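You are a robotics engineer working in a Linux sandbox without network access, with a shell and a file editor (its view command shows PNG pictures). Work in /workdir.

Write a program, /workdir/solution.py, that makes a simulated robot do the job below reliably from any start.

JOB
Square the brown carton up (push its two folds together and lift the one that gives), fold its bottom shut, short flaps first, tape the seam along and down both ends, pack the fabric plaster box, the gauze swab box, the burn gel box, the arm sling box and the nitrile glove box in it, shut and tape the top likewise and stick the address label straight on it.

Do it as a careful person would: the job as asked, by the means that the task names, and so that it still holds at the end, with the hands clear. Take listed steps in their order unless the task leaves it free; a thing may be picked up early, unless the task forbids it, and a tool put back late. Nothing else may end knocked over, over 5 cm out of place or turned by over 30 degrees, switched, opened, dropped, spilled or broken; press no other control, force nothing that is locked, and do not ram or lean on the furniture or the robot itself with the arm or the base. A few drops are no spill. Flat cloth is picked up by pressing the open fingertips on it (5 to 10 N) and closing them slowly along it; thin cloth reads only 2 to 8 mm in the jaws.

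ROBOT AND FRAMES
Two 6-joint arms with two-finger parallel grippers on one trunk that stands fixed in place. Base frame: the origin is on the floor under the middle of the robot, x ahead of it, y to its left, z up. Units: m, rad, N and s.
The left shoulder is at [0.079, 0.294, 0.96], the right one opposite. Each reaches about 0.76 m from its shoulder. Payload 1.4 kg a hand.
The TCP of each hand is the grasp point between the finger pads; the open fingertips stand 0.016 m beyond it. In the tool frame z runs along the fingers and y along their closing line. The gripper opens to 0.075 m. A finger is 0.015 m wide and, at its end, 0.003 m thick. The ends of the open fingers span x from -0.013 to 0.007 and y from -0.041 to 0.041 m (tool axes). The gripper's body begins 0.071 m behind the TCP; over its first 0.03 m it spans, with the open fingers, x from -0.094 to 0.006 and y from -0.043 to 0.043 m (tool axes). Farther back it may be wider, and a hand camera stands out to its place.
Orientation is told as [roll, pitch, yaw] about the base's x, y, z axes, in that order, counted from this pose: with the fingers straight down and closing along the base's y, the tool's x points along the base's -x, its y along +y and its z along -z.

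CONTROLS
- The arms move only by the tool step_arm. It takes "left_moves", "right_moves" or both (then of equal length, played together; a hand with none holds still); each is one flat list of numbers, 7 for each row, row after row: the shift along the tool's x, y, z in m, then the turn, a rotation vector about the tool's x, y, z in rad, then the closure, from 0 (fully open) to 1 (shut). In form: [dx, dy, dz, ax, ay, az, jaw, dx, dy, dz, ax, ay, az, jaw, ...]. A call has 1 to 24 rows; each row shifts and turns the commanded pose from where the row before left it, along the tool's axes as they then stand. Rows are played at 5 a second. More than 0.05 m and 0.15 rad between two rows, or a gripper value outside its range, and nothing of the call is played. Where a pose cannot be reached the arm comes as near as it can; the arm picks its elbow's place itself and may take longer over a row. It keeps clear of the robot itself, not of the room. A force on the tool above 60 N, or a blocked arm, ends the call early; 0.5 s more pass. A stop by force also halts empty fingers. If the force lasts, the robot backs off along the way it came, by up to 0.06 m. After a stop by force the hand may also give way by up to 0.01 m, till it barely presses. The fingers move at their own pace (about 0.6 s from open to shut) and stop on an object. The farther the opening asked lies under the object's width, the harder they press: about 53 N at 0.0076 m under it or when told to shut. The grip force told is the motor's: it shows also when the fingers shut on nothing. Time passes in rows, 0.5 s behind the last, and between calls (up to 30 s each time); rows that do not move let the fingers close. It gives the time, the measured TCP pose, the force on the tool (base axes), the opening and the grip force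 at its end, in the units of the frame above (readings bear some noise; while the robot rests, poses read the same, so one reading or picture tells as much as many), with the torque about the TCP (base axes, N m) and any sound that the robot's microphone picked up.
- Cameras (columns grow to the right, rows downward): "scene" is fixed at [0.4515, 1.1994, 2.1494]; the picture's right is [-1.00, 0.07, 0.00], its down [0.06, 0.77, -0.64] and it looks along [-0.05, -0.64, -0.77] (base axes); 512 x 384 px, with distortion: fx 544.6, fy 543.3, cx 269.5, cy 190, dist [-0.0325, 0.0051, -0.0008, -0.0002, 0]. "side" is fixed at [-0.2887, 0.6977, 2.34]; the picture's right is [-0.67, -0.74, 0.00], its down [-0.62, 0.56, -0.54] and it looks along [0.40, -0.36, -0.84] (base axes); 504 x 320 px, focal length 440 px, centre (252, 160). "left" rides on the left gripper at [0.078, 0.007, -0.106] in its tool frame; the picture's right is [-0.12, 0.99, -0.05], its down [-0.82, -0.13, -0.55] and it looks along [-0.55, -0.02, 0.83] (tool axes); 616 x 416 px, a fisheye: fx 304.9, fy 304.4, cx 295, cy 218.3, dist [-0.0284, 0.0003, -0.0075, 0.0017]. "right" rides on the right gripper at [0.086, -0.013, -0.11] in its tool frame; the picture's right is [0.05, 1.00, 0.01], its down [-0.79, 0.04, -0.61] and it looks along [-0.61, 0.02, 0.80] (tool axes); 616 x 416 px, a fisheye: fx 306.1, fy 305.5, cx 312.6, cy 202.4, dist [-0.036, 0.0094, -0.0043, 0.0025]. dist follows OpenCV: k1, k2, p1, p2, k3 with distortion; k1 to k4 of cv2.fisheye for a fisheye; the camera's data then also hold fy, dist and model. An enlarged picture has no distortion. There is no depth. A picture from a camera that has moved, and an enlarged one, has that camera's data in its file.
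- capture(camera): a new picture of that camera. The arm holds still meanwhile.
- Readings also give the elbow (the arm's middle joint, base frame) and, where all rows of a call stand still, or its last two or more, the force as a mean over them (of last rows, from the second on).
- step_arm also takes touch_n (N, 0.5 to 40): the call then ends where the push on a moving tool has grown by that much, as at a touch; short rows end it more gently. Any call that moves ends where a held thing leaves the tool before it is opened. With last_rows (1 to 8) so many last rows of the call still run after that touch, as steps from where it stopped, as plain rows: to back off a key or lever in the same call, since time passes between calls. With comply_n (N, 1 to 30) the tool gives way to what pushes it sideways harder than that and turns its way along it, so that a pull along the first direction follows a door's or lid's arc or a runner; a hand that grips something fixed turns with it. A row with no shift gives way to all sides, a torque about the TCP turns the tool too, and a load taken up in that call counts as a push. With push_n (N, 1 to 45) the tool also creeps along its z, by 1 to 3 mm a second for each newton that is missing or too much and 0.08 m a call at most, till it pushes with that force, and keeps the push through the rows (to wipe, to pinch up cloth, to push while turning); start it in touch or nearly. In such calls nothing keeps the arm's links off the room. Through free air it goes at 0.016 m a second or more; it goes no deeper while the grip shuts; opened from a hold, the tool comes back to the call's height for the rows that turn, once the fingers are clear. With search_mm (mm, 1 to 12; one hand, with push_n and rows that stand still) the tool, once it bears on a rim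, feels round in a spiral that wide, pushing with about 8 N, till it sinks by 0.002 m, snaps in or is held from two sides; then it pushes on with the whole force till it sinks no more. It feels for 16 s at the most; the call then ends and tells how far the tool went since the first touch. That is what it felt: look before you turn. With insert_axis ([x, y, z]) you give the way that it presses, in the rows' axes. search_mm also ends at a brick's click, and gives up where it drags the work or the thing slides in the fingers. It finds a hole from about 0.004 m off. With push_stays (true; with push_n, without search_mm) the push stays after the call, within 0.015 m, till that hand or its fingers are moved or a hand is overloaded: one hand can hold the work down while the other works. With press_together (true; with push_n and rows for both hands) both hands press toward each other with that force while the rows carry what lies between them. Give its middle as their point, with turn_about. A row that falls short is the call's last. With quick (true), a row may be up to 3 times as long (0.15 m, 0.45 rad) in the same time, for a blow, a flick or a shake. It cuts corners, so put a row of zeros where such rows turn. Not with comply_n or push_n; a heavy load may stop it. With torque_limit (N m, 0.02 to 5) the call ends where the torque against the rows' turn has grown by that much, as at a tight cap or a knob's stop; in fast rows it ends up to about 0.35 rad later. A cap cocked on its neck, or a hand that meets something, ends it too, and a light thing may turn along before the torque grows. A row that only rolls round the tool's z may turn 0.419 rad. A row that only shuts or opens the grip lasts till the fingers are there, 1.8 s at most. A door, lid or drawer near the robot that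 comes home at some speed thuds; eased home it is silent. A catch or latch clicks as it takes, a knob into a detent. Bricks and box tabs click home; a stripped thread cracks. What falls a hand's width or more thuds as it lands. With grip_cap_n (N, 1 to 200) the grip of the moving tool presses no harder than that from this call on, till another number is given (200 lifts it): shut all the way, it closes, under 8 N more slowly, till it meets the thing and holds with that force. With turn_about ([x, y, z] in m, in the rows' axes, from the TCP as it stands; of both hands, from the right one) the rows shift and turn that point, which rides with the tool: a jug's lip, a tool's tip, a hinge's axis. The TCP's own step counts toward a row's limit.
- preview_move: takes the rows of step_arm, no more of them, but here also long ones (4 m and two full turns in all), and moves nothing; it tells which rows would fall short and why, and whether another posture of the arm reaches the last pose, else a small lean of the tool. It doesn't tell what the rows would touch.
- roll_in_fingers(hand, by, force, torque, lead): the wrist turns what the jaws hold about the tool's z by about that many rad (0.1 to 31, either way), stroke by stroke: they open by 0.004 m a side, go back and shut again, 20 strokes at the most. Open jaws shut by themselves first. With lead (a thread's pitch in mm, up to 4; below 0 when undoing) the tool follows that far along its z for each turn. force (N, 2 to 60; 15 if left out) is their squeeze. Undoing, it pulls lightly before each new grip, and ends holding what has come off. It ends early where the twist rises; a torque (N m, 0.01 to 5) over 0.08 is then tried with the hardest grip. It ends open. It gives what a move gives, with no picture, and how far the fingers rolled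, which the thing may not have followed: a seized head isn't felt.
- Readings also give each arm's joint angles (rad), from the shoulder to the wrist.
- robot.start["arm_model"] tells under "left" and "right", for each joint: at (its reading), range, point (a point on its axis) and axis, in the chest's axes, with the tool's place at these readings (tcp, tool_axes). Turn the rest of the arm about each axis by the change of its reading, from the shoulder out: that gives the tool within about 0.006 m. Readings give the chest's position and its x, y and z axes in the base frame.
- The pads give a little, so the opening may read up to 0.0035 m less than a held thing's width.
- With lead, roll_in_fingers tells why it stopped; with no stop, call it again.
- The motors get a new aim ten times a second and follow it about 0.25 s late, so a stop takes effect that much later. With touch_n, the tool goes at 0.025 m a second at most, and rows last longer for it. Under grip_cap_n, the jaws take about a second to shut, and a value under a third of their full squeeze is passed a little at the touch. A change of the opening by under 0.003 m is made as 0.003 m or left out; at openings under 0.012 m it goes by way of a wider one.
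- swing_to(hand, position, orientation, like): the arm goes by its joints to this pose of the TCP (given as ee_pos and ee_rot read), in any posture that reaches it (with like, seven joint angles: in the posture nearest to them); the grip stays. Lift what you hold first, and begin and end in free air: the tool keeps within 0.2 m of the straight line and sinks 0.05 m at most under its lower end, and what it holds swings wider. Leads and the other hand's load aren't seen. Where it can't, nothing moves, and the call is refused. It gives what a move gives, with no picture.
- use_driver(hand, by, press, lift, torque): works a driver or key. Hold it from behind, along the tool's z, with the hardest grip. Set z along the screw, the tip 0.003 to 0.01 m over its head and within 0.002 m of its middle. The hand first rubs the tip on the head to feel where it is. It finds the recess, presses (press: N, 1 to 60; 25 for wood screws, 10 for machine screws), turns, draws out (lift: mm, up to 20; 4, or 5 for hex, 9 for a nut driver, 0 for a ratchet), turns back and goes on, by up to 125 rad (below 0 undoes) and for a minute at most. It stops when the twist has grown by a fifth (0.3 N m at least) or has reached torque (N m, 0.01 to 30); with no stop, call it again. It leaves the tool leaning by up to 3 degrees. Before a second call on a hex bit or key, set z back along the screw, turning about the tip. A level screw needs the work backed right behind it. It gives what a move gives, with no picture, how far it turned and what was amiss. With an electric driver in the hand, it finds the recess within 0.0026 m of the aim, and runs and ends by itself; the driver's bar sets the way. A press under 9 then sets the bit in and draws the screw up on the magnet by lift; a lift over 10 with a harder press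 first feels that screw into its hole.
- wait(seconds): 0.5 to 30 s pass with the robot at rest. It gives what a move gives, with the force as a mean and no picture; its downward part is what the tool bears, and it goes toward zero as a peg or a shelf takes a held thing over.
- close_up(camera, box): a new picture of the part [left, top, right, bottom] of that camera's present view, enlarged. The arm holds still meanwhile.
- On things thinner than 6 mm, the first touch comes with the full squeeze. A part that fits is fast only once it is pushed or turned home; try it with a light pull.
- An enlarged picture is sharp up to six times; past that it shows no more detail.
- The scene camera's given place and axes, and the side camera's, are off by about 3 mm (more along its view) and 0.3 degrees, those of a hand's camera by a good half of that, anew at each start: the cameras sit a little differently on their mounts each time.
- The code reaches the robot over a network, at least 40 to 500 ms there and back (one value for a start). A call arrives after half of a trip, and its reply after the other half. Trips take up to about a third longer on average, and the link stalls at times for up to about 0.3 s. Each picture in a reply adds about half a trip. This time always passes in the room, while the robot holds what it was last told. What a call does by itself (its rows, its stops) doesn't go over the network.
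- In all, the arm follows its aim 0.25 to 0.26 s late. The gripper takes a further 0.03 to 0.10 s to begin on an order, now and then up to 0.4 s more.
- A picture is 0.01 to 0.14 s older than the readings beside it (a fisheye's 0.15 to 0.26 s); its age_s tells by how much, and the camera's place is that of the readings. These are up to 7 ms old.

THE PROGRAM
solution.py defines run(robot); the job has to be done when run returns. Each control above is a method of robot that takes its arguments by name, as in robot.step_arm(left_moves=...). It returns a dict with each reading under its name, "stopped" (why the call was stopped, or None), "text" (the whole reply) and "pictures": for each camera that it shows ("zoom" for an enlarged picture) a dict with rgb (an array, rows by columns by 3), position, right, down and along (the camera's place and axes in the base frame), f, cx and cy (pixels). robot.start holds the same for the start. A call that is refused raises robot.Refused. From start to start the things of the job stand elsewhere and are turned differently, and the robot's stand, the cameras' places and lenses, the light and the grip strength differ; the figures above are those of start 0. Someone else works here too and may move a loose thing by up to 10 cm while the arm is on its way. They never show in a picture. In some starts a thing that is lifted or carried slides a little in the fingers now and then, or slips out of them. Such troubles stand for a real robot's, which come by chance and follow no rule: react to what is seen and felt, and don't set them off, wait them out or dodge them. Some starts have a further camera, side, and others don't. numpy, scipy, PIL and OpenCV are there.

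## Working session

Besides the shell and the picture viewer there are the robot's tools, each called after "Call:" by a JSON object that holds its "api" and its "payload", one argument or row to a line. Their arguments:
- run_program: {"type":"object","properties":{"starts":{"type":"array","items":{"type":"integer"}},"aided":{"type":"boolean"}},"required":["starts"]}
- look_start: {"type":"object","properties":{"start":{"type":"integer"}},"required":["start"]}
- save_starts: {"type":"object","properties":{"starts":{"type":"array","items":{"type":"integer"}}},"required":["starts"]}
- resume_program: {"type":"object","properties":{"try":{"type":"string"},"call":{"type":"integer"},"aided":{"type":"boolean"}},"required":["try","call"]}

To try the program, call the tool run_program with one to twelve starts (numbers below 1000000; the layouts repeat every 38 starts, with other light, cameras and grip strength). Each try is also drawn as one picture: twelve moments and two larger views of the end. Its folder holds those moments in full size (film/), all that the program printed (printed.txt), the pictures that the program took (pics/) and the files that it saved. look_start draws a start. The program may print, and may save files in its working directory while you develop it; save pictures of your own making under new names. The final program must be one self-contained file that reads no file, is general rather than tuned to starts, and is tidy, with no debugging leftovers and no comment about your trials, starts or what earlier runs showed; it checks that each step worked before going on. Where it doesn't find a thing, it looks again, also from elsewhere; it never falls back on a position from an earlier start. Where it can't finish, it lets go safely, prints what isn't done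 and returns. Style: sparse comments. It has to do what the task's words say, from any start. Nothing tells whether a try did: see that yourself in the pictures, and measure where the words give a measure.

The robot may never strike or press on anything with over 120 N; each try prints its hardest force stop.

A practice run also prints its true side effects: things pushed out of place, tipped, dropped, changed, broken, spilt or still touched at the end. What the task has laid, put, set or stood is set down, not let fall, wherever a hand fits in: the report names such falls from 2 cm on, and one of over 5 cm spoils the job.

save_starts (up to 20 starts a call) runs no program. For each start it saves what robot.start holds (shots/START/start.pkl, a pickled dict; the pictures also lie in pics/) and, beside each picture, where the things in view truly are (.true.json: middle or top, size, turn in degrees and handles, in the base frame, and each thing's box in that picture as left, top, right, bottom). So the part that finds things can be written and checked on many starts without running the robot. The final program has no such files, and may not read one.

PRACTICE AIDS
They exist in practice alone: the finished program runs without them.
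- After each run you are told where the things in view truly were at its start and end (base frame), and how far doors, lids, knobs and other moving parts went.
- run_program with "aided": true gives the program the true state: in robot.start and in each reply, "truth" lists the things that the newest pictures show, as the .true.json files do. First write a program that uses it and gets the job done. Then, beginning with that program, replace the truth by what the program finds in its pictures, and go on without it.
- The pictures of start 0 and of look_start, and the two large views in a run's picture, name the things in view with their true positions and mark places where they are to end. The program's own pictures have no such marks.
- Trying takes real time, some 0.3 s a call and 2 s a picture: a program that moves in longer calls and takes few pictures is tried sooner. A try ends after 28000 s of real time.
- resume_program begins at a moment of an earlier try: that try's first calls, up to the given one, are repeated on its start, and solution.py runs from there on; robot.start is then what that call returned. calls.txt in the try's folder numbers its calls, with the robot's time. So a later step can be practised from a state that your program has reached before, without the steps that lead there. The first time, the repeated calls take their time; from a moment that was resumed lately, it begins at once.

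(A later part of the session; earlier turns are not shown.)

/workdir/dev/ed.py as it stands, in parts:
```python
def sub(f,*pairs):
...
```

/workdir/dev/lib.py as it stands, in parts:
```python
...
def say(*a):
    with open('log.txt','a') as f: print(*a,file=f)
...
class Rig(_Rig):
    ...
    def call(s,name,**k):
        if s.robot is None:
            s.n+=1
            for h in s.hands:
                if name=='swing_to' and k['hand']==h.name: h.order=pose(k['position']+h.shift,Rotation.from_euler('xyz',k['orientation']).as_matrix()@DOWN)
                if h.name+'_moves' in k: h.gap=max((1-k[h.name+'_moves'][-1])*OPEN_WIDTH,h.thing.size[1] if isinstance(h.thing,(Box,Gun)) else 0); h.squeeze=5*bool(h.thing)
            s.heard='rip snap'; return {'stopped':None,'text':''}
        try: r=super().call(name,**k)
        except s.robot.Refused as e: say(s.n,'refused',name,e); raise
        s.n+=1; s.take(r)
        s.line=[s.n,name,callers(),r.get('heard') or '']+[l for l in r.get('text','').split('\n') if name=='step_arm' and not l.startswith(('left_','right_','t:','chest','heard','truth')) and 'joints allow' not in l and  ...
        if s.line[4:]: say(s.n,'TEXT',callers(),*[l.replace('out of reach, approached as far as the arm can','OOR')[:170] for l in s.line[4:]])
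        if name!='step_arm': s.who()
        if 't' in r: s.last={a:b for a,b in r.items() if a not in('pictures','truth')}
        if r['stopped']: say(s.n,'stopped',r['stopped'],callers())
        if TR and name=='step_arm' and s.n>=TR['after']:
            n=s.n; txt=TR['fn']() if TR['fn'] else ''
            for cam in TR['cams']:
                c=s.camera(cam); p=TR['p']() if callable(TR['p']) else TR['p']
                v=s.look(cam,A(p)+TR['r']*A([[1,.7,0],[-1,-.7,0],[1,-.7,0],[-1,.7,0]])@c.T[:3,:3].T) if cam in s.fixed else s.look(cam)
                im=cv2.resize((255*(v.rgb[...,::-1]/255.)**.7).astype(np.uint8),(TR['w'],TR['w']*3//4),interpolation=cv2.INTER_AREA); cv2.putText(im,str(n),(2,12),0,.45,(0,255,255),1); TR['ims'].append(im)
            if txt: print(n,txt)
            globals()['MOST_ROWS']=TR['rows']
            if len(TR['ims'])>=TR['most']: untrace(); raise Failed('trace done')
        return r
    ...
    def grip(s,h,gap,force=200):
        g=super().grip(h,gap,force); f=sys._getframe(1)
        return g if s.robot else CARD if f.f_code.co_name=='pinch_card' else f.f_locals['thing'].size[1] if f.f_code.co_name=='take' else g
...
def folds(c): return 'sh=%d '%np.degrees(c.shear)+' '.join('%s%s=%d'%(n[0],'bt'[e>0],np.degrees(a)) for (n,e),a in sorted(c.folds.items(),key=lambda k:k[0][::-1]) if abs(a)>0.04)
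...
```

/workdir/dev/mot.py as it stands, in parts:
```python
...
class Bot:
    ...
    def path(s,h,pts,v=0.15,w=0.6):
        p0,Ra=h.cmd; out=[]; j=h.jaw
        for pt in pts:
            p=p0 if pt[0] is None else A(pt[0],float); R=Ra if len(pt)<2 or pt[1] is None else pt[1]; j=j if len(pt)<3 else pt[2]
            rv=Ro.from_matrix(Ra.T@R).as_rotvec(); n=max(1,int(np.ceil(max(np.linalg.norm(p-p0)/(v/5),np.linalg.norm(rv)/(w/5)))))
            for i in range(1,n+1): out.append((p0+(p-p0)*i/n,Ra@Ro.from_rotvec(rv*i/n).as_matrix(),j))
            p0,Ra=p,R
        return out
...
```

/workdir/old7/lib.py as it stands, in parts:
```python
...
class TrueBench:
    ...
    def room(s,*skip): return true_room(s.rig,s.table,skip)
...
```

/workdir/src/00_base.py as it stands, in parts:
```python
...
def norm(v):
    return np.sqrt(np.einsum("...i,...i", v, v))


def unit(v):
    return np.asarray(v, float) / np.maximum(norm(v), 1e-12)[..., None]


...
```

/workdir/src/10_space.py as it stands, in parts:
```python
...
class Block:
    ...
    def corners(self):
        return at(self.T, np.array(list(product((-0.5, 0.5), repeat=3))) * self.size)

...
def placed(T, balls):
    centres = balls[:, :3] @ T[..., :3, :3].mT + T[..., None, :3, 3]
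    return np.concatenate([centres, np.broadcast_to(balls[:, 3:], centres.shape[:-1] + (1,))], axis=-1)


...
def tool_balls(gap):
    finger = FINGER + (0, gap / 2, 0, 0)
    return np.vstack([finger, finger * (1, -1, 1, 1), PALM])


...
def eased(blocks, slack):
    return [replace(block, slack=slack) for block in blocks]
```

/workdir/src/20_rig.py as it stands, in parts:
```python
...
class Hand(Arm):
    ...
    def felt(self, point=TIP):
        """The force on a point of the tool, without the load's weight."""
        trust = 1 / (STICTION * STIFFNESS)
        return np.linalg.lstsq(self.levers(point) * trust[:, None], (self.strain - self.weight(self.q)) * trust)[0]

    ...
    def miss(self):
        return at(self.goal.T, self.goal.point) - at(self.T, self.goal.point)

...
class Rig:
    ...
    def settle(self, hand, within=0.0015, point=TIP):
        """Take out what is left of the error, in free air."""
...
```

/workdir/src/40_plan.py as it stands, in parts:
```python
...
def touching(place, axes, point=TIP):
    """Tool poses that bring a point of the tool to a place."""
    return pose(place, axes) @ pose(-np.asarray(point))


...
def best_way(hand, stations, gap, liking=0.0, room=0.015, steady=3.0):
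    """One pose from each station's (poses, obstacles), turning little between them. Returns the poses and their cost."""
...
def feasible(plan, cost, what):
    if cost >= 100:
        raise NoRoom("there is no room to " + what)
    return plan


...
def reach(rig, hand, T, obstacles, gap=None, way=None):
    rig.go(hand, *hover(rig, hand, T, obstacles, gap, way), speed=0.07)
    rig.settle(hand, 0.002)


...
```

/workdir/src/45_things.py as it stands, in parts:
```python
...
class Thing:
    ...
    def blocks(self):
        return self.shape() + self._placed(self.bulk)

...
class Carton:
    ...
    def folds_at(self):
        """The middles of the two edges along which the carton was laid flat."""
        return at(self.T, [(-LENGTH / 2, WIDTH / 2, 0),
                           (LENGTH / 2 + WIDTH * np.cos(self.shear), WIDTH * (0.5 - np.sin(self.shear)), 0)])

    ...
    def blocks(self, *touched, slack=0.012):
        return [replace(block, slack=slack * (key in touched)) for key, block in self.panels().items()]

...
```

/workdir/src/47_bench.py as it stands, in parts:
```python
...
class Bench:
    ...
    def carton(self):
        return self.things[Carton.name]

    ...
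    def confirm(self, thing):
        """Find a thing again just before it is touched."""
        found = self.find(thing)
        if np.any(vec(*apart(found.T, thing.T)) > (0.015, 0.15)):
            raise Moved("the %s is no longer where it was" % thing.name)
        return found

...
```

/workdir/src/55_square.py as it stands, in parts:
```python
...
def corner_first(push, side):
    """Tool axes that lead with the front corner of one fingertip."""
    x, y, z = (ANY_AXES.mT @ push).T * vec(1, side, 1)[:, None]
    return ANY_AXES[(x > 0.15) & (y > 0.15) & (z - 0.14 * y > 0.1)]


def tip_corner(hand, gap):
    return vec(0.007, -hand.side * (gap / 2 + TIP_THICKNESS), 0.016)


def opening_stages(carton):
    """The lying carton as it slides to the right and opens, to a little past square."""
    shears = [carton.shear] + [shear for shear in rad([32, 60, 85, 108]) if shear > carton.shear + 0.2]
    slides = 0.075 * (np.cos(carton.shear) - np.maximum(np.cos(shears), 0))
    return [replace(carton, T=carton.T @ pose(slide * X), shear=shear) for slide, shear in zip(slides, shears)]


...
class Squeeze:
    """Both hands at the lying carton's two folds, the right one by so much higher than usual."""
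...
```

```bash
cd /workdir && cat runs/129_start135/log.txt | cut -c1-260; dev/who 129_start135 140 170 220; cat runs/129_start136/log.txt | cut -c1-260;  dev/who 129_start136 120 138 220
```

```text
layout 36,-8,45 36,-17,45 40,-9,20 40,-16,30 32,-50,45
== 0 make room call 66 t=69 real 404 cpu 90
== 1 lay the tape gun ready call 66 t=69 real 405 cpu 90
71 SEE tape gu confirm:179<take:44 scri 58/98 d 1,0,0/0 ERR [-5 -2  2]/0 tilt0
80 SEE tape gu see_held:193<lay:73 scsi 65/97 d 1,3,-3/-1(-3,1) ERR [-6 -2  1]/-1 tilt3
== 2 square the carton call 88 t=133 real 451 cpu 91
95 SEE carton confirm:179<shove:90 siri 48/31 d 2,-1,0/0 sh=2  ERR -7,-3,1/0 sh2 
103 SEE carton seek:169<shove:94 siri 49/31 d -1,-1,0/0 sh=2  ERR -7,-3,0/0 sh2 
112 SEE carton confirm:179<__init__:56 sisc 44/99 d 0,1,0/0 sh=2  ERR -7,-2,0/0 sh2 
140 SEE carton push_folds:131<square:149 scsi 45/99 d 2,1,0/1 sh=3  ERR -6,-2,0/0 sh2 
153 SEE carton confirm:179<__init__:56 sisc 44/99 d 0,0,0/0 sh=3  ERR -6,-2,0/0 sh2 
168 TROUBLE a finger slipped off a fold open:92<push_folds:126<square:149<square_up:121<persist:29
177 SEE carton review:201 scsi 46/99 d -7,-12,0/2 sh=4 bb=5 bt=5 ERR -6,-2,0/0 sh2 bb=0
193 SEE carton confirm:179<__init__:56 sisc 45/99 d 0,-1,0/0 sh=4 bb=5 bt=5 ERR -6,-2,0/0 sh2 
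204 TROUBLE a finger slipped off a fold open:92<push_folds:126<square:149<square_up:121<persist:29
213 SEE carton review:201 scsi 46/99 d -10,-20,0/4 sh=4 bb=6 fb=2 bt=4 ERR -6,-2,-1/0 sh2 bb=0
228 SEE carton confirm:179<__init__:56 sisc 48/99 d 0,0,0/0 sh=4 bb=6 bt=4 ERR -7,-2,-1/0 sh2 
240 TROUBLE a finger slipped off a fold open:92<push_folds:126<square:149<square_up:121<persist:29
249 SEE carton review:201 scsi 47/99 d 7,35,0/-4 sh=5 bb=6 fb=2 bt=4 ERR -6,-2,-1/0 sh2 bb=0
265 SEE carton confirm:179<__init__:56 sisc 47/99 d 0,-1,0/0 sh=4 bb=7 bt=5 ERR -6,-3,-1/0 sh2 
277 TROUBLE a finger slipped off a fold open:92<push_folds:126<square:149<square_up:121<persist:29
286 SEE carton review:201 scsi 46/99 d -2,-3,0/-1 sh=5 bb=7 fb=3 bt=4 ft=2 ERR -8,-2,-1/0 sh2 bb=0
302 SEE carton confirm:179<__init__:56 sisc 47/99 d 1,-1,0/0 sh=4 bb=7 fb=2 bt=5 ERR -7,-3,-1/0 sh2 
314 TROUBLE a finger slipped off a fold open:92<push_folds:126<square:149<square_up:121<persist:29
FAILED a finger slipped off a fold open:92<push_folds:126<square:149<square_up:121<persist:29 far_flap_way:101 x40 [35,-14,30 36,-8,35 35,-13,50] edge_way:72 x15 [36,-13,20 36,-17,10 36,-24,5] short_flap_way:29 x2 [36,-33,15 38,-35,30]
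141 __init__:54 l[199 505 1021] g0.0 F[-0.2 -0.3 0.9] e[0 0 -1]
143 travel:149 l[430 90 790] g0.0 F[1.4 -0.7 -2. ] e[0 -2 2]
144 reach:181 l[429 91 778] g0.0 F[1.4 -0.7 -2.1] e[1 -3 3]
145 reach:182 l[428 87 779] g0.0 F[0.8 -0.6 -1.4] e[2 1 1]
146 reach:182 l[430 87 781] g0.0 F[0.1 -0.2 -0.1] e[1 1 -1]
147 __init__:54 r[195 -502 1022] g33.9 F[-0.6 0.1 0.7] e[2 0 -2]
148 __init__:54 r[195 -502 1022] g33.9 F[-0.6 0.1 0.7] e[2 0 -2]
149 travel:149 r[341 -323 796] g33.9 F[2.4 1.1 -4.5] e[2 -1 2]
150 reach:181 r[341 -323 784] g33.9 F[2.6 1.3 -4.8] e[2 -1 2]
151 reach:182 r[343 -326 785] g33.9 F[2. 0.9 -3.3] e[0 2 1]
154 move:66 l[431 87 760] g0.0 F[-0.6 0.4 0.8] e[-1 1 -1] r[339 -326 761] g33.9 F[0.4 0. -0.1] e[4 1 2]
155 meet:74 l[431 87 758] g0.0 F[-0.2 0. 0.6] e[0 1 1]
156 meet:74 r[340 -322 762] g33.9 F[1.8 1.4 -2.9] e[3 -3 1]
157 meet:74 r[344 -326 764] g33.9 F[-1.3 -0.5 1.7] e[-1 2 -1]
158 meet:74 r[346 -325 765] g33.9 F[1.1 0.5 -1.8] e[-4 1 -1]
159 move:66 l[425 88 747] g0.0 F[0.2 0.3 2.2] e[6 0 3] r[341 -324 757] g33.6 F[-0.7 -0.7 2.8] e[2 -1 -1]
160 meet:81 l[425 87 749] g0.0 F[0.5 1.8 5.1] e[0 1 -1] r[342 -318 759] g33.9 F[1.2 0.8 -3.4] e[0 1 0]
161 meet:81 l[425 87 749] g0.0 F[0.4 2. 5.3] e[0 1 -1] r[345 -313 760] g33.9 F[0.6 0.3 -1.2] e[-2 0 -2]
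162 meet:81 l[425 87 748] g0.0 F[0.2 2.1 5.6] e[0 1 -1] r[345 -308 757] g33.9 F[-0.6 -0.6 0.2] e[-1 1 -1]
163 meet:81 l[425 87 748] g0.0 F[0.7 1.8 5.1] e[0 1 -1] r[345 -307 757] g33.9 F[-2.7 -2.6 3.3] e[0 6 0]
164 meet:81 l[425 87 748] g0.0 F[0.7 1.8 5.1] e[0 1 -1] r[345 -307 757] g33.9 F[-1.9 -2.3 2.1] e[0 6 1]
165 meet:81 l[425 87 748] g0.0 F[0.7 1.8 5.1] e[0 1 -1] r[345 -305 758] g33.9 F[0.8 -0.3 -2. ] e[0 3 1]
166 meet:81 l[425 87 748] g0.0 F[0.7 1.8 5.1] e[0 1 -1] r[344 -299 757] g33.9 F[-0.7 -2.9 2.1] e[2 0 0]
167 meet:81 l[425 87 748] g0.0 F[0.2 2.2 5.8] e[0 1 -1] r[344 -298 757] g33.9 F[-5.6 -6.8 9.4] e[3 5 0]
168 move:66 l[406 67 748] g0.0 F[5.2 5.8 -3.2] e[20 22 -1] r[344 -297 757] g34.9 F[-1.8 -12.6 -1. ] e[2 -2 0]
170 passes:89 l[403 66 749] g0.0 F[-2.4 1.8 3.1] e[3 2 -1] r[345 -295 759] g33.9 F[2.3 1.4 -4.5] e[-1 -2 -1]
layout 40,-17,20 40,-14,45 41,-16,10 43,-17,35 44,-57,45
== 0 make room call 66 t=56 real 379 cpu 83
71 MISS gauze s confirm:179<take:44 scsi 26/22 d -7,5,0/2 ERR [-68  17   0]/1 tilt0
77 SEE gauze s seek:169<find:175 scsi 72/65 d 2,-2,0/1 ERR [-5  7  2]/0 tilt0
77 TROUBLE the gauze swab box is no longer where it was confirm:181<take:44<relay:120<put_aside:145<passes:89<make_room:112<persist:29
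85 SEE carton review:201 scri 48/98 d 0,-1,-1/0 sh=1 bb=-2 fb=3 lb=-4 rb=2 ERR -6,-1,0/0 sh2 
== 1 lay the tape gun ready call 89 t=104 real 420 cpu 90
93 SEE tape gu confirm:179<take:44 scri 64/78 d 0,0,0/0 ERR [-4 -2  1]/0 tilt0
102 SEE tape gu see_held:193<lay:73 sisc 67/58 d 3,1,-1/-1(-1,-2) ERR [-2 -2  0]/0 tilt1
== 2 square the carton call 112 t=135 real 451 cpu 91
125 SEE carton confirm:179<__init__:56 scsile 48/97 d 0,0,0/0 sh=1 fb=3 lb=-3 rb=2 ERR -6,-1,1/0 sh2 
137 TROUBLE a finger slipped off a fold open:92<push_folds:126<square:149<square_up:121<persist:29
146 MISS carton review:201 scsi 23/65 d -3,-3,0/-9 sh=3 fb=4 lb=-4 rb=2 bt=3
152 SEE carton seek:169<find:175 scsi 52/97 d 0,1,0/0 sh=2 fb=3 lb=-2 ERR -7,2,1/0 sh2 
161 SEE burn ge confirm:179<take:44 scsi 72/49 d 0,0,0/0 ERR [-7  0  0]/0 tilt0
168 GENTLE est 33.0 got 32.3 7.6N tries 2
173 SEE burn ge see_held:193<lay:73 le 62/71 d 0,2,-2/0 ERR [-6  3 -3]/0 tilt2
197 SEE carton confirm:179<__init__:56 scsile 48/98 d 0,-1,0/0 sh=2 fb=3 lb=-2 ERR -7,1,1/0 sh2 
210 TROUBLE a finger slipped off a fold open:92<push_folds:126<square:149<square_up:121<persist:29
219 SEE carton review:201 scsi 50/98 d 2,3,0/-2 sh=2 fb=3 lb=-2 ERR -6,1,1/0 sh2 
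229 SEE fabric  confirm:179<take:44 scsi 78/86 d 0,1,0/1 ERR [-8  0  1]/0 tilt0
235 GENTLE est 48.1 got 48.0 3.9N tries 2
242 SEE fabric  see_held:193<lay:73 scri 57/82 d 0,-1,-1/0 ERR [-5 -4  6]/0 tilt2
262 SEE carton confirm:179<__init__:56 scle 46/94 d 1,-2,0/0 sh=2 fb=3 lb=-2 ft=2 ERR -6,0,0/0 sh2 
289 SEE carton push_folds:131<square:149 scsi 48/97 d 0,3,0/0 sh=2 fb=4 lb=-3 ft=2 ERR -7,1,1/0 sh2 
305 SEE carton confirm:179<__init__:56 scle 47/95 d 0,-2,0/0 sh=2 fb=4 lb=-2 ft=2 ERR -6,0,0/0 sh2 
317 TROUBLE a finger slipped off a fold open:92<push_folds:126<square:149<square_up:121<persist:29
326 SEE carton review:201 scsi 49/97 d -2,-1,0/-1 sh=2 fb=5 lb=-3 ft=2 ERR -7,1,1/0 sh2 
342 SEE carton confirm:179<__init__:56 scle 46/93 d 0,-1,0/0 sh=2 fb=5 lb=-2 ft=2 ERR -6,0,0/0 sh2 fb=0
356 TROUBLE a finger slipped off a fold open:92<push_folds:126<square:149<square_up:121<persist:29
365 SEE carton review:201 scsi 49/97 d 1,-2,0/0 sh=2 fb=4 lb=-3 ERR -7,1,0/0 sh2 
382 SEE carton confirm:179<__init__:56 scle 46/93 d 1,-1,0/0 sh=2 fb=4 lb=-2 ft=2 ERR -6,0,0/0 sh2 
399 TROUBLE a finger slipped off a fold open:92<push_folds:126<square:149<square_up:121<persist:29
FAILED a finger slipped off a fold open:92<push_folds:126<square:149<square_up:121<persist:29 short_flap_way:29 x6 [40,-17,35 38,-22,25 41,-11,40] edge_way:72 x3 [40,-19,15 40,-14,25 40,-24,5] far_flap_way:101 x2 [40,-19,55 38,-21,45]
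120 reach:181 r[414 -403 787] g13.8 F[0.2 0.3 -0.3] e[2 -2 0]
121 reach:182 r[415 -403 786] g13.8 F[0.3 0.4 -0.4] e[1 -2 1]
122 reach:182 r[417 -404 788] g13.8 F[0.1 0.2 -0. ] e[-1 -1 -1]
126 move:66 l[343 5 762] g0.0 F[0.5 -0.7 -1.2] e[1 -1 2] r[415 -404 768] g13.8 F[-0.1 0. 0.2] e[0 -1 0]
127 meet:74 l[344 4 762] g0.0 F[0.9 -1.4 -2. ] e[1 0 2]
128 move:66 l[340 5 753] g0.0 F[-0.8 1.3 3.3] e[5 -2 2] r[410 -403 757] g13.8 F[-1. -0.9 3.5] e[6 -1 3]
129 meet:81 l[339 5 754] g0.0 F[-0.4 2. 5.4] e[1 1 -1] r[409 -402 758] g13.8 F[-0.8 -1.1 1.3] e[-1 5 1]
130 meet:81 l[339 5 754] g0.0 F[-0.4 2. 5.4] e[1 1 -1] r[409 -401 758] g13.8 F[-0.6 -1. 0.9] e[-1 5 1]
131 meet:81 l[339 5 754] g0.0 F[-0.4 2. 5.4] e[1 1 -1] r[409 -401 758] g13.8 F[-0.9 -1.2 1.3] e[-1 6 1]
132 meet:81 l[339 5 754] g0.0 F[-0.4 2. 5.4] e[1 1 -1] r[409 -401 758] g13.8 F[-0.9 -1.2 1.3] e[-1 6 1]
133 meet:81 l[339 5 754] g0.0 F[-0.4 2. 5.4] e[1 1 -1] r[409 -401 758] g13.8 F[-0.9 -1.2 1.3] e[-1 6 1]
134 meet:81 l[339 5 754] g0.0 F[-0.4 2. 5.4] e[1 1 -1] r[409 -401 758] g13.8 F[-0.9 -1.2 1.3] e[-1 6 1]
135 meet:81 l[339 5 754] g0.0 F[-0.4 2. 5.4] e[1 1 -1] r[409 -402 756] g13.8 F[-0.2 -4. 3.8] e[-2 7 1]
136 meet:81 l[339 5 754] g0.0 F[-0.4 2. 5.4] e[1 1 -1] r[409 -402 756] g13.8 F[0. -3.8 3.2] e[-1 6 1]
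137 move:66 l[353 -59 806] g0.0 F[1.1 -0.9 -1.5] e[-13 68 -56] r[355 -327 762] g13.8 F[-1.2 -3. 2.1] e[56 -78 -12]
```

```bash
cd /workdir && cat dev/main.py | cut -c1-220; cat dev/sol; cat src/85_layout.py src/90_run.py
```

```text
from lib import *
import lib
TN={'tape gun':'red tape gun','label feeder':'address label'}
LAST=[]
lib.DEBUG=lambda w,views,thing,found,support,share: LAST.append((views,thing,found,support,share))
def err(a,c):
    d=mm((a.T-c.T)[:3,3]); r=np.degrees(log(a.T[:3,:3]@c.T[:3,:3].T)).round().astype(int)
    return '%d,%d,%d/%d'%(*d,r[2])+('(%d,%d)'%tuple(r[:2]) if np.abs(r[:2]).max()>1 else '')
_glance=Bench.glance
def glance(s,*guesses,spread=None,**kw):
    b=s.rig; b.fresh=[]; KEEP[0]=1; LAST.clear(); t0=time.process_time()
    r=_glance(s,*guesses,spread=spread,**kw); KEEP[0]=0
    views,_,f,sup,sh=next((x for x in LAST if x[2] is r),LAST[-1]); txt=''
    if isinstance(f,Carton):
        txt=folds(f)
        if sum(n.endswith('flap') for n in set(b.fresh))>=2:
            c=true_carton(b,False); txt+=' ERR '+err(f,c)+' sh%d '%np.degrees(c.shear)+' '.join('%s%s=%d'%(n[0],'bt'[e>0],np.degrees(a)) for (n,e),a in c.folds.items() if abs(a-f.folds.get((n,e),0))>.09 and any(n in x an
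    elif TN.get(f.name,f.name) in b.fresh:
        t=b.T[TN.get(f.name,f.name)]; txt='ERR %s/%d tilt%s'%(mm(f.T[:3,3]-t['centre']),np.degrees(wrap(yaw_of(f.T[:,0])-rad(t['yaw']),FLAT)),t.get('tilt'))
    say(b.n,'SEE' if r else 'MISS',f.name[:7],callers().replace('find:','').split('<',1)[-1] if 'find:' in callers()[:5] else callers().rsplit('<',1)[0],''.join(v.name[:2] for v in views),'%d/%d'%(sup*100,sh*100),'d',err
    os.makedirs('fit',exist_ok=True)
    if views: grid([overlay(v,f.shape(),360,s.others(f)) for v in views],4,'fit/%d.jpg'%b.n); pickle.dump(([lean(v) for v in views],guesses,spread,s.others(f),f),open('fit/%d.pkl'%b.n,'wb'))
    return r
_gauge=Bench.gauge
def gauge(s,fl):
    b=s.rig; b.fresh=[]; KEEP[0]=1; r=_gauge(s,fl); KEEP[0]=0
    say(b.n,'GAUGE',callers().split('<')[0],*['%s%s=%d(%s)'%(n[0],'bt'[e>0],np.degrees(a),''.join('%d%s'%(t['now'],'?'*(t['name'] not in b.fresh)) for k,t in b.T.items() if k.startswith(n) and k.endswith('flap') and ('to
Bench.gauge=gauge
def lean(v):
    import copy; v=copy.copy(v); v.__dict__.pop('tones',None); return v
Bench.glance=glance
_let=lib.let_go
def let_go(b,w):
    e=sys.exception(); say(b.n,'TROUBLE',e,where(e)); print(' ',b.n,where(e)[:70]); b.snap(w.carton.T[:3,3],.35); _let(b,w)
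lib.let_go=let_go
_roll=Strip.roll
def roll(s,*a): n=s.rig.n; ok=_roll(s,*a); say(s.rig.n,'roll',a[0],ok,s.rig.n-n,'calls off',mm(s.off)); return ok
Strip.roll=roll
def main(robot,resume=None,upto=99):
    t0=time.time(); words='survey'; k0=0
    try:
        if resume: k0=resume[1]; b,w,lay=load(robot,resume[0],str(k0))
        else:
            b=Rig(robot); views,P=survey(b); b.save('cal'); pickle.dump(([lean(v) for v in views],P),open('views.pkl','wb')); w=Bench(b,views,P); del views; LAST.clear()
        if k0==0: persist(b,w,lambda:bring_within_reach(b,w)); lay=Layout(b,w)
        say('layout',*[gs(T) for T in (lay.folding[-1],lay.taping[-1],lay.folding[1],lay.taping[1],lay.rest)])
        for k,(words,step) in list(enumerate(steps_of(b,w,lay)))[k0:]:
            b.save(str(k),w,lay); say('== %d %s call %d t=%d real %d cpu %d'%(k,words,b.n,b.t,time.time()-t0,time.process_time()),*NOTES); NOTES.clear()
            if k>=upto: break
            persist(b,w,step)
        import resource; print('DONE',b.n,'calls',round(time.time()-t0),'s',resource.getrusage(0).ru_maxrss>>10,'MB')
    except Failed as e: print('FAILED',words,b.n,e,where(e)); say('FAILED',e,where(e),tried(),*NOTES)
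#!/bin/sh
# usage: sol ['resume=("082",5),upto=9']
printf 'import os,sys\nfor k in ("OMP_NUM_THREADS","OPENBLAS_NUM_THREADS"): os.environ[k]="1"\nsys.path.insert(0,"/workdir/dev")\nfrom main import *\ndef run(robot): main(robot,%s)\n' "$1" > /workdir/solution.py
cd /tmp && python3 /workdir/solution.py && echo import ok


# ---------------------------------------------------------------- sharing out the table

def crowded(grounds, zone, things):
    """For each level frame, how many of the things lie in a zone that is built over it."""
    return sum(clearance(placed(inv(grounds) @ thing.T, thing.balls()), [zone]) < 0.004 for thing in things)


class Layout:
    """Where the carton is to stand for each piece of work, and where the gun lies meanwhile."""

    def __init__(self, rig, bench):
        self.rig, self.bench, self.home = rig, bench, None
        self.fixed = bench.room(Carton, GUN, *BOXES)
        self.folding, self.taping = {}, {}
        bench.zones = {Carton.name: []}
        for end in (BOTTOM, TOP):
            mouth = Mouth(standing(Carton(pose()).sealed(BOTTOM) if end == TOP else Carton(pose()), pose(), end))
            self.taping[end] = self.place_taping(Mouth(mouth.folded(FLAT, FLAT, FLAT)))
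            self.folding[end] = self.place_folding(mouth, self.taping[end])
        self.packing = Mouth(mouth.moved_to(self.folding[TOP]))
        bench.zones[Carton.name] += self.packing.carton.blocks()
        self.keep_squaring_free(self.place_squaring(self.fixed))
        self.place_gun([box for box in bench.boxes if grasp_costs(rig, box, box.T, bench.room(box)).min() < 100])

    def place(self, balls, liking, check, reach):
        zone = Block(pose(), 2 * vec(HALF_WIDTH + 0.025, HALF + reach, 0.06))
        middle = self.bench.carton.folds_at().mean(axis=0)
        ground = choose_ground(self.bench, balls, self.fixed, lambda grounds: liking(grounds) + 8 * np.abs(grounds[:, 1, 3] - middle[1])
                               + crowded(grounds, zone, self.bench.boxes), check, "work on the carton")
        self.bench.zones[Carton.name].append(replace(zone, T=ground))
        return ground

    def place_taping(self, mouth, most=3.5):
        left, right = self.rig.hands
        stations, askew = gun_stations(mouth), nudged(pose(), (-0.006, 0.006, 0, 0.06))

        def liking(grounds):
            T = grounds[:, None] @ np.array([*stations, askew @ stations[5]]) @ GUN.holds()[0][FOR_TAPING, None, None]
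            near_trunk = np.minimum(unease(right, T[:, :, [5, -1]], TRUNK, 0.02, 0.02), (1e4, 5)).sum(axis=2)
            taping = (unease(right, T[:, :, :-1], [], None).max(axis=2) + near_trunk).min(axis=0)
            holding = unease(left, grounds @ touching(mouth.place(0.03, 0.01, 0.05), flap_holding_axes(mouth)), [], None)
            on_gun = crowded(grounds, Block(pose(), 2 * vec(HALF_WIDTH, HALF, 0.1)), [self.bench.gun]) * (mouth.end == TOP)
            yaw_lacks = rad(55) + 2 * (grounds[:, 1, 3] + 0.05) - np.arcsin(grounds[:, 1, 0])
            return taping + 2 * holding + 3 * on_gun + 8 * np.maximum(yaw_lacks, 0) + 100 * (yaw_lacks > 0.45)

        def check(ground):
            check_taping(self.rig, Mouth(mouth.moved_to(ground)), self.fixed, most)
            return ground

        balls = np.vstack([carton_balls(mouth.carton), *placed(stations[[0, 5]], GUN.balls())])
        try:
            return self.place(balls, liking, check, 0.08 if mouth.end == TOP else 0.025)
        except NoRoom:
            return self.place_taping(feasible(mouth, 10 * most, "tape the carton"), 2 * most)

    def place_folding(self, mouth, taping, leeway=0.01):
        errors = np.array([nudged(pose(), error) for error in ((0, 0, 0, 0), (0.012, 0.012, 0, -0.1), (0.012, -0.012, 0, 0.1))])

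        def liking(grounds):
            holding = unease(self.rig.right, grounds[:, None] @ errors @ over_short_flaps(mouth, 0.02), [], None)
            return holding[:, 0] + np.minimum(holding[:, 1:], 4).sum(axis=1) + 15 * effort(grounds, taping)

        def check(ground):
            check_flaps(self.rig, Mouth(mouth.moved_to(nudged(ground, leeway * vec(-1, -1, 0, 5)))), self.fixed)
            hold = check_flaps(self.rig, Mouth(mouth.moved_to(ground)), self.fixed)
            drag = between(ground, taping, (0.5, 1)) @ inv(ground) @ hold
            return feasible(ground, unease(self.rig.left, drag, self.fixed + TRUNK, CARD).max(), "draw the carton along")

        try:
            return self.place(carton_balls(mouth.carton), liking, check, 0.035)
        except NoRoom:
            return self.place_folding(feasible(mouth, 100 * (not leeway), "fold the flaps"), taping, 0)

    def place_squaring(self, room):
        """The flat carton, shifted as little as will let it be squared and stood up."""
        flat = self.bench.carton
        for along, away in sorted(product((0, 0.03, 0.06, 0.09, -0.04, -0.08), (0, 0.03, 0.05, 0.08, -0.04)), key=lambda by: norm(vec(*by) - 0.01)):
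            carton = replace(flat, T=flat.T @ pose((along, 0, away)))
            stages = opening_stages(replace(carton, T=carton.T @ pose((-0.004, 0, -0.006))))
            lying = replace(stages[-1], shear=FLAT)
            if (all(fold_way(hand, stages, room)[2] < 100 for hand in self.rig.hands)
                    and passes(rolling_way, self.rig, lying, standing(lying, self.folding[BOTTOM], BOTTOM), room)):
                return carton
        return flat

    def keep_squaring_free(self, flat):
        stages = opening_stages(flat)
        zones = eased(self.bench.carton.blocks() + flat.blocks(), -0.01)
        for hand in self.rig.hands:
            plans = [fold_way(hand, stages, room) for room in (self.bench.room(Carton, GUN), self.fixed)]
            way, gap, _ = plans[0] if plans[0][-1] < plans[1][-1] + 1.5 else plans[1]
            zones.append(low_part(Cluster(np.vstack(placed(np.array(way), tool_balls(gap)))), self.bench))
        self.bench.zones["squaring"] = zones

    def place_gun(self, loose):
        rig, bench, gun = self.rig, self.bench, self.bench.gun
        first = grasp_costs(rig, gun, gun.T, bench.room(GUN, Carton))
        place, _, cost = find_place(rig, bench, gun, first, TAPING_GRASPS, bench.room(GUN, *loose) + bench.kept_free(gun), loose)
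        self.rest = feasible(place, cost, "turn the tape gun round")
        bench.zones[GUN.name] = eased(replace(gun, T=place).blocks(), -0.012) + [Block(place @ pose((-0.05, -0.017, 0)), vec(0.08, 0.11, 0.05))]

    def make_room(self):
        """Move the boxes that are in the way or would be out of reach behind the carton, as far as they can be moved now."""
        rig, bench = self.rig, self.bench
        for _, name in product(range(3), [box.name for box in bench.boxes]):
            box = bench.things[name]
            if (clearance(placed(box.T[None], box.balls()), bench.kept_free(box))[0] < 0.004
                    or grasp_costs(rig, box, box.T, self.fixed + self.packing.carton.blocks()).min() > 100):
                then = np.min([packing_costs(rig, box, self.packing, slot, [])[1].min(axis=0) for slot in QUARTERS], axis=0)
                passes(put_aside, rig, bench, box, np.minimum(then, then.min() + 5))

    def square_up(self):
        rig, bench = self.rig, self.bench
        if bench.carton.shear < rad(10):
            flat = self.place_squaring(self.fixed + bench.gun.blocks())
            self.keep_squaring_free(flat)
            self.make_room()
            shift_flat(rig, bench, flat.T[:3, 3])
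        square(rig, bench)
        del bench.zones["squaring"]

    def ready_gun(self):
        """Lay the gun out of the way, turned so that it can be taken for taping."""
        rig, bench = self.rig, self.bench
        self.make_room()
        if clearance(placed(self.rest[None], GUN.balls()), bench.others(GUN))[0] < 0.005:
            self.place_gun([])
        costs = grasp_costs(rig, GUN, self.rest, bench.room(GUN))
        hand = rig.hands[fetch(rig, bench, GUN, feasible(costs, costs.min(), "lay down the tape gun"))[0]]
        if self.home is None:
            self.home = hand.thing.T
        lay(rig, bench, hand, self.rest)

    def return_gun(self):
        rig, bench = self.rig, self.bench
        offs = np.array(list(product((0, -0.014, 0.014), (0, -0.014, 0.014), (0,), (0, -0.2, 0.2))))
        places = np.array([nudged(self.home, off) for off in offs])
        bench.zones = {}
        for _ in range(3):
            costs = grasp_costs(rig, GUN, places, bench.room(GUN)) + norm(offs * (100, 100, 0, 7))[:, None, None]
            costs[clearance(placed(places, GUN.balls()), bench.others(GUN)) < 0.008] = 1e4
            if costs.min() < 100:
                return bring(rig, bench, GUN, places, costs)
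            bench.find(bench.carton)
            start = swivel(rig, bench).ground()
            home = eased(replace(GUN, T=self.home).blocks(), -0.01) + [Block(self.home @ pose(-0.1 * X), vec(0.2, 0.13, 0.2))]
            slide(rig, bench, lambda grounds: 25 * effort(grounds, start), home)
        raise Failed("the tape gun's place is not free")


# ---------------------------------------------------------------- the job

def steps_of(rig, bench, layout):
    """The job's steps, each with its words."""
    def shutting(end, word):
        return [("fold the %s's short flaps" % word, lambda: (stand(rig, bench, layout.folding[end], end), fold_short_flaps(rig, bench))),
                ("fold the %s's long flaps" % word, lambda: fold_long_flaps(rig, bench, layout.taping[end])),
                ("tape the " + word, lambda: tape_seam(rig, bench, layout.taping[end]))]

    return [("make room", layout.make_room), ("lay the tape gun ready", layout.ready_gun),
            ("square the carton", layout.square_up), ("make room", layout.make_room),
            ("stand the carton up", lambda: stand(rig, bench, layout.folding[BOTTOM], BOTTOM)), *shutting(BOTTOM, "bottom"),
            ("make room", layout.make_room), ("turn the carton over", lambda: stand(rig, bench, layout.folding[TOP], TOP)),
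            *[("pack the boxes", lambda: pack_one(rig, bench))] * len(BOXES), *shutting(TOP, "top"),
            *[("stick the label on", partial(step, rig, bench)) for step in (take_label, stick_label, press_label)],
            ("put the tape gun back", layout.return_gun), ("take the hands away", lambda: stand_clear(rig, bench))]


def persist(rig, bench, step):
    """Do a step; after a mishap let go, look at the table again and try anew."""
    mishaps = balks = 0
    while True:
        TRUNK[:] = eased(TRUNK, -0.006 * balks)
        try:
            if mishaps:
                bench.review()
            return step()
        except Failed as trouble:
            mishaps += 0.5 if isinstance(trouble, Moved) else 1
            balks += isinstance(trouble, Balked)
            print("trouble:", trouble)
            let_go(rig, bench)
            if mishaps >= 5:
                raise


def run(robot):
    rig, undone = Rig(robot), ["the whole job"]
    try:
        bench = Bench(rig, *survey(rig))
        persist(rig, bench, lambda: bring_within_reach(rig, bench))
        steps = steps_of(rig, bench, Layout(rig, bench))
        undone = [words for words, _ in steps]
        for _, step in steps:
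            persist(rig, bench, step)
            undone.pop(0)
        print("The job is done.")
    except (Failed, robot.Refused) as trouble:
        print("Stopped, because %s. Not done: %s." % (trouble, ", ".join(dict.fromkeys(undone))))
```

```bash
cd /workdir && for s in 123 129 130 131 133 134; do echo "-- $s"; awk '/== 2 /,/== 3 /' runs/129_start$s/log.txt | cut -c1-150; done; grep -h "meet\|move:66" runs/129_start131/who.txt | sed 's/step_arm //;s/<[^ ]*//;s/\[ */[/g;s/  */ /g' | cut -c1-150 | head -20
```

```text
-- 123
== 2 square the carton call 114 t=149 real 464 cpu 89
125 SEE carton confirm:179<__init__:56 sisc 52/99 d 0,1,0/0 sh=2  ERR -7,-2,3/0 sh2 
154 SEE carton push_folds:131<square:149 scsi 47/87 d -2,1,0/-1 sh=90 
== 3 make room call 154 t=225 real 538 cpu 93
-- 129
== 2 square the carton call 133 t=199 real 447 cpu 75
147 SEE carton confirm:179<__init__:56 rile 44/43 d -2,-2,-1/0 sh=1  ERR -4,-2,-2/0 sh2 
176 SEE carton push_folds:131<square:149 scsi 43/99 d 1,7,0/-2 sh=2 
188 SEE carton confirm:179<__init__:56 rile 45/41 d 1,-1,0/0 sh=1  ERR -5,-1,-3/0 sh2 
  true_carton resid 0.048
215 SEE carton push_folds:131<square:149 scsi 43/99 d -3,10,0/0 sh=2 fb=2 ERR -7,-3,9/-11(22,8) sh90 
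229 SEE carton confirm:179<__init__:56 rile 45/38 d 1,-1,0/0 sh=2 fb=2 ERR -5,-1,-3/0 sh2 
260 SEE carton push_folds:131<square:149 scsi 46/91 d 2,-3,-1/1 sh=92  ERR -2,-2,-4/0 sh92 
== 3 make room call 260 t=420 real 670 cpu 86
-- 130
== 2 square the carton call 106 t=150 real 394 cpu 65
114 SEE carton confirm:179<__init__:56 scsi 43/99 d 3,0,0/0 sh=2  ERR -4,-1,1/0 sh2 
137 SEE carton push_folds:131<square:149 scsi 46/99 d -2,3,0/0 sh=4  ERR -7,-2,0/0 sh4 
149 SEE carton confirm:179<__init__:56 scsile 44/99 d 3,1,0/0 sh=5  ERR -4,0,0/0 sh4 
177 SEE carton push_folds:131<square:149 scsi 47/79 d -2,-24,0/1 sh=92  ERR -4,-2,0/0 sh92 
== 3 make room call 177 t=275 real 512 cpu 72
-- 131
== 2 square the carton call 139 t=194 real 490 cpu 85
152 SEE carton confirm:179<__init__:56 siri 51/99 d 0,0,0/0 sh=2  ERR -4,0,3/0 sh2 
182 SEE carton push_folds:131<square:149 scsi 52/70 d 5,-8,-1/0 sh=92 
== 3 make room call 182 t=276 real 582 cpu 89
-- 133
== 2 square the carton call 141 t=202 real 513 cpu 92
153 SEE carton confirm:179<__init__:56 sisc 50/98 d 3,-1,0/0 sh=2  ERR -7,0,2/0 sh2 
184 SEE carton push_folds:131<square:149 scsi 41/60 d 11,6,0/-8 sh=85  ERR -3,18,2/0 sh92 
== 3 make room call 184 t=281 real 600 cpu 97
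-- 134
== 2 square the carton call 193 t=279 real 547 cpu 86
206 SEE carton confirm:179<__init__:56 silesc 47/97 d 0,0,1/0 sh=2 fb=-5 rb=3 bt=3 ft=-2 lt=2 rt=3 ERR -6,0,-1/1 sh2 
239 SEE carton push_folds:131<square:149 scsi 48/93 d 10,-6,0/-6 sh=92 fb=-5 ft=-3
== 3 make room call 239 t=365 real 648 cpu 91
153 move:66 l[356 168 763] g0.0 F[0.2 -0.2 -0.4] e[-2 0 -2] r[377 -248 765] g18.8 F[-0.3 0.3 -0.3] e[3 -1 1]
154 meet:74 l[354 168 760] g0.0 F[0.2 -0.2 -0.3] e[1 0 1]
155 meet:74 r[379 -248 764] g18.8 F[0.1 0.5 -1.1] e[1 -1 1]
156 move:66 l[349 170 750] g0.0 F[-0.4 0.7 2.1] e[6 -2 3] r[375 -248 757] g18.6 F[-0.6 -0.9 3.4] e[5 -1 1]
157 meet:81 l[349 170 751] g0.0 F[-0. 2.6 5.8] e[0 0 0] r[373 -243 756] g18.8 F[-0. 0.2 -1.2] e[1 1 2]
158 meet:81 l[349 170 751] g0.0 F[-0.1 2.7 6. ] e[0 0 0] r[373 -238 758] g18.8 F[-0.3 -0.3 0. ] e[1 1 2]
159 meet:81 l[349 170 751] g0.0 F[-0.1 2.7 6. ] e[0 0 0] r[372 -234 758] g18.8 F[-0.3 -0.6 0.6] e[1 2 2]
160 meet:81 l[349 170 751] g0.0 F[-0.1 2.7 6. ] e[0 0 0] r[373 -229 758] g18.8 F[-0.2 -0.3 0.1] e[1 1 2]
161 meet:81 l[349 170 751] g0.0 F[-0.1 2.7 6. ] e[0 0 0] r[374 -229 757] g18.7 F[-0.6 -2.1 2.4] e[-1 6 2]
162 meet:81 l[349 170 751] g0.0 F[-0.1 2.7 6. ] e[0 0 0] r[374 -229 758] g18.7 F[-0.1 -1.4 0.7] e[-2 6 2]
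163 meet:81 l[349 170 750] g0.0 F[-0. 2.7 6. ] e[0 0 0] r[374 -229 756] g18.6 F[0.5 -4.3 3.2] e[-1 6 1]
164 meet:81 l[349 170 750] g0.0 F[-0. 2.7 6. ] e[0 0 0] r[374 -229 756] g18.6 F[0.7 -4.1 2.7] e[-1 6 1]
165 move:66 l[349 174 748] g0.0 F[-0.7 15.2 1.6] e[-1 -4 3] r[375 -232 755] g17.8 F[1.3 -14.7 1.3] e[-1 4 2]
166 move:66 l[342 157 751] g0.0 F[-1.2 12.1 -5.8] e[8 2 5] r[385 -214 843] g18.0 F[3.4 -11.6 0. ] e[-13 -4 -8]
167 move:66 l[355 128 760] g0.0 F[-0.6 3.2 -1.1] e[-4 5 -5] r[372 -188 885] g18.6 F[0.6 -2.8 2.3] e[-1 -4 -1]
168 move:66 l[354 102 753] g0.0 F[0.1 1.2 -2.2] e[0 2 -1] r[366 -159 902] g18.7 F[0.1 -1.8 0.7] e[3 -2 3]
169 move:66 l[356 94 755] g0.0 F[-0.1 1.1 -1.7] e[-3 3 -2] r[362 -106 894] g18.7 F[0.4 -0.7 0. ] e[3 -2 4]
```

```bash
cd /workdir && cat dev/ed.py && cat > /tmp/e.py <<'EOF'
import sys; sys.path.insert(0,'/workdir/dev')
from ed import sub
sub('55', '''def tip_corner(hand, gap):
    return vec(0.007, -hand.side * (gap / 2 + TIP_THICKNESS), 0.016)''', '''def tip_corner(hand):
    return vec(0.007, -hand.side * TIP_THICKNESS, 0.016)''',
'''def fold_way(hand, stages, room, higher=0.0):.....2 * TIP_THICKNESS, 0), cost''', '''def fold_way(hand, stages, room):
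    """Poses that keep a fingertip's corner in a fold. The left hand leans so that the other finger, on the table, sets its height."""
    k, side = (1 - hand.side) // 2, -hand.side
    stations = []
    for stage in stages:
        fold, opposite = stage.folds_at()[[k, 1 - k]]
        axes = corner_first(unit((opposite - fold) * (1, 1, k)), side)
        if stage is stages[0] and fold[2] < opposite[2] + 0.02:
            rise = side * axes[:, 2, 1]
            axes = axes[(rise > 0.3 + 0.2 * (1 - k)) & (rise < 0.6) & (axes[:, 2, 0] < -0.05)]
        stations.append((touching(fold, axes, tip_corner(hand)), eased(room[:1] + stage.blocks(), 0.004) + room[1:] + TRUNK))
    return best_way(hand, stations, 0, room=0.008)''',
'''    """Both hands at the lying carton's two folds, the right one.....self.stages = opening_stages(bench.confirm(bench.carton))''', '''    """Both hands at the lying carton's two folds."""

    def __init__(self, rig, bench):
        self.rig, self.bench, self.stages = rig, bench, opening_stages(bench.carton)
        self.along, self.axes = bench.carton.T[:3, 0], {}
        self.beside = {hand: -0.008 * hand.side * self.along for hand in rig.hands}
        for hand in rig.hands:
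            self.axes[hand] = [T[:3, :3] for T in feasible(*fold_way(hand, self.stages, bench.room(Carton)), "push the carton's folds")]
            rig.grip(hand, 0)
            reach(rig, hand, self.aim(hand, 0, 0, lift=0.03).T, bench.room(), way=Z)
        self.stages = opening_stages(bench.confirm(bench.carton))''',
'''self.axes[hand][n], self.corners[hand]), None,''','''self.axes[hand][n], tip_corner(hand)), None,''',
''' * Z, self.corners[hand])''',''' * Z, tip_corner(hand))''',
'''    def meet(self):.....lift = 0.001 + right.miss[2]''', '''    def plant(self, higher):
        """Set both hands on the table. The left one stays there; the right one only takes its fold's height from it."""
        left, right = self.rig.hands
        self.move(0, 0, 0, 0.008)
        for hand in self.rig.hands:
            self.rig.settle(hand, 0.002)
        self.beside[right] -= 0.005 * Z
        self.move(0, 1, 4, speed=0.03)
        self.beside[left] -= left.miss
        if self.is_flat:
            self.beside[right] += (FOLD_HEIGHT + higher - 2 * TIP_THICKNESS * self.axes[right][0][2, 1]) * Z - right.miss

    def meet(self):
        """Close in with the right hand till the carton lies between the fingertips."""
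        left, right = self.rig.hands
        lift, places = 0.0, []
        while len(places) < 6 or places[-3] - places[-1] > 0.0025 and len(places) < 14:
            self.beside[right] -= 0.003 * (len(places) > 1) * self.along
            self.rig.move({left: [self.aim(left, 0, 2.5, 6)], right: [self.aim(right, 0, 0, 0, lift)]}, 0.02)
            lift = 0.3 * lift + 0.7 * right.miss[2]
            places.append(at(right.T, right.goal.point) @ self.along)
        self.beside[right] -= right.miss @ self.along * self.along''',
'''corner, hinge = self.corners[right],''','''corner, hinge = tip_corner(right),''',
'''    squeeze = Squeeze(rig, bench, higher)
''','''    squeeze = Squeeze(rig, bench)
    squeeze.plant(higher)
''','''TIP_THICKNESS = 0.0032
''','''TIP_THICKNESS = 0.0032
FOLD_HEIGHT = 0.009
''')
sub('85','fold_way(hand, stages, room)[2] < 100','fold_way(hand, stages, room)[1] < 100',
'''            way, gap, _ = plans[0]''','''            way, _ = plans[0]''','''placed(np.array(way), tool_balls(gap))''','''placed(np.array(way), tool_balls(0))''')
EOF
python3 /tmp/e.py; cat >> dev/main.py <<'EOF'
_move=Rig.move
SQ={}
def move(s,ways,*a,**k):
    r=_move(s,ways,*a,**k); f=sys._getframe(1); q=f.f_locals.get('self')
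    if isinstance(q,Squeeze) and len(ways)==2:
        name=f.f_back.f_code.co_name if f.f_code.co_name=='move' else f.f_code.co_name
        P=[at(h.T,tip_corner(h)) for h in s.hands]
        if name=='plant': SQ['z']=[p[2] for p in P]
        F=q.stages[0].folds_at(); ac=np.cross(Z,q.along)
        say(s.n,'SQ',name,*['%s gap %.1f h %.1f ac %.0f F %.1f,%.1f |'%(h.name[0],1e3*h.side*(f_-p)@q.along,1e3*(p[2]-z+2*TIP_THICKNESS*-h.side*q.axes[h][0][2,1]),1e3*(p-f_)@ac,h.felt(tip_corner(h))@q.along,h.felt(tip_corner(h))[2]) for h,p,f_,z in zip(s.hands,P,F,SQ['z'])],'table %.1f %.1f'%tuple(1e3*(z-2*TIP_THICKNESS*-h.side*q.axes[h][0][2,1]-q.bench.table) for h,z in zip(s.hands,SQ['z'])) if name=='plant' else 'dist %.1f'%(1e3*(norm(P[0]-P[1])-norm(F[0]-F[1]))))
    return r
Rig.move=move
EOF
grep -n "def callers" -A6 dev/lib.py | cut -c1-250; dev/sol 'resume=("129_start136",2),upto=3'
```

```text
def sub(f,*pairs):
    import glob
    f=f if '/' in f else glob.glob('/workdir/src/'+f+'*')[0]; s=open(f).read()
    for a,b in zip(pairs[::2],pairs[1::2]):
        if '...' in a and s.count(a)==0:
            p,q=a.split('.....'); assert s.count(p)==1,(f,p,s.count(p)); i=s.index(p); j=s.index(q,i+len(p))+len(q); s=s[:i]+b+s[j:]
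        else:
            assert s.count(a)==1,(f,a,s.count(a)); s=s.replace(a,b)
    open(f,'w').write(s)
8:def callers(f=None):
9-    f=f or sys._getframe(1); out=[]
10-    while f:
11-        if '/src/' in f.f_code.co_filename and '20_' not in f.f_code.co_filename and '90_' not in f.f_code.co_filename: out.append('%s:%d'%(f.f_code.co_name,f.f_lineno))
12-        f=f.f_back
13-    return '<'.join(out[:3])
14-def where(e):
import ok
```

Call:
{"api": "resume_program", "payload": {
  "try": "129_start136",
  "call": 112,
  "aided": true
}}

```text
start 136: the program ran to its end; ended at 213 s after 41 calls; force stops 0; side effects: none; picture: runs/130_start136/film.png
truly, at the start (base frame, m): brown carton middle [0.374, -0.124, 0.74], turned -80.0 degrees; fabric plaster box middle [0.355, 0.177, 0.75], turned 96.0 degrees; brown carton inside top [0.33, -0.132, 0.817], turned -80.0 degrees; gauze swab box middle [0.529, -0.646, 0.756], turned 6.0 degrees; burn gel box middle [0.416, 0.137, 0.752], turned -87.0 degrees; arm sling box middle [0.274, -0.534, 0.752], turned -139.0 degrees; nitrile glove box middle [0.425, 0.265, 0.753], turned -35.0 degrees; address label middle [0.654, 0.164, 0.813], turned -92.0 degrees; red tape gun middle [0.423, -0.438, 0.767], turned -59.0 degrees; brown carton back bottom flap middle [0.313, -0.287, 0.748], turned to 0.0 degrees (shut 90.0, open 0.0); brown carton back wall middle [0.4, -0.271, 0.748], turned to 178.0 degrees (shut 90.0, open 0.0); brown carton back top flap middle [0.488, -0.256, 0.748], turned to 0.0 degrees (shut 90.0, open 0.0); brown carton front bottom flap middle [0.286, -0.139, 0.74], turned to 0.0 degrees (shut 90.0, open 0.0)
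truly, at the end (base frame, m): brown carton middle [0.387, -0.194, 0.739], turned -82.0 degrees; fabric plaster box middle [0.355, 0.177, 0.75], turned 96.0 degrees; brown carton inside top [0.343, -0.2, 0.816], turned -82.0 degrees; gauze swab box middle [0.605, -0.662, 0.756], turned 5.0 degrees; burn gel box middle [0.416, 0.137, 0.752], turned -87.0 degrees; arm sling box middle [0.274, -0.534, 0.752], turned -139.0 degrees; nitrile glove box middle [0.425, 0.265, 0.753], turned -35.0 degrees; address label middle [0.654, 0.164, 0.813], turned -92.0 degrees; brown carton right bottom flap middle [0.318, -0.313, 0.816], turned to -0.2 degrees (shut 90.0, open 0.0); brown carton back bottom flap middle [0.298, -0.2, 0.893], turned to 0.0 degrees (shut 90.0, open 0.0); brown carton right wall middle [0.402, -0.301, 0.816], turned to 92.4 degrees (shut 90.0, open 0.0); red tape gun middle [0.449, -0.575, 0.767], turned 45.0 degrees; brown carton back wall middle [0.386, -0.187, 0.893], turned to 87.6 degrees (shut 90.0, open 0.0); brown carton right top flap middle [0.486, -0.29, 0.816], turned to -0.1 degrees (shut 90.0, open 0.0); brown carton front bottom flap middle [0.299, -0.206, 0.74], turned to 0.4 degrees (shut 90.0, open 0.0); brown carton back top flap middle [0.474, -0.175, 0.893], turned to -0.1 degrees (shut 90.0, open 0.0)
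truly, parts that move: brown carton back bottom flap turns from 90 (shut) to 0 (open) degrees: 0 at the start, 0 to 0 on the way, 0 at the end; brown carton back wall turns from 90 (shut) to 0 (open) degrees: 178 at the start, 45 to 178 on the way, 87.6 at the end; brown carton back top flap turns from 90 (shut) to 0 (open) degrees: 0 at the start, -0.1 to 0 on the way, -0.1 at the end; brown carton front bottom flap turns from 90 (shut) to 0 (open) degrees: 0 at the start, 0 to 0.4 on the way, 0.4 at the end; brown carton left bottom flap turns from 90 (shut) to 0 (open) degrees: 0 at the start, 0 to 0 on the way, 0 at the end; brown carton left wall turns from 90 (shut) to 0 (open) degrees: 2 at the start, 2 to 135 on the way, 92.4 at the end; brown carton front top flap turns from 90 (shut) to 0 (open) degrees: 0 at the start, 0 to 1.2 on the way, 1.1 at the end; brown carton left top flap turns from 90 (shut) to 0 (open) degrees: 0 at the start, -0.2 to 0 on the way, -0.2 at the end
DONE 153 calls 66 s 149 MB
```

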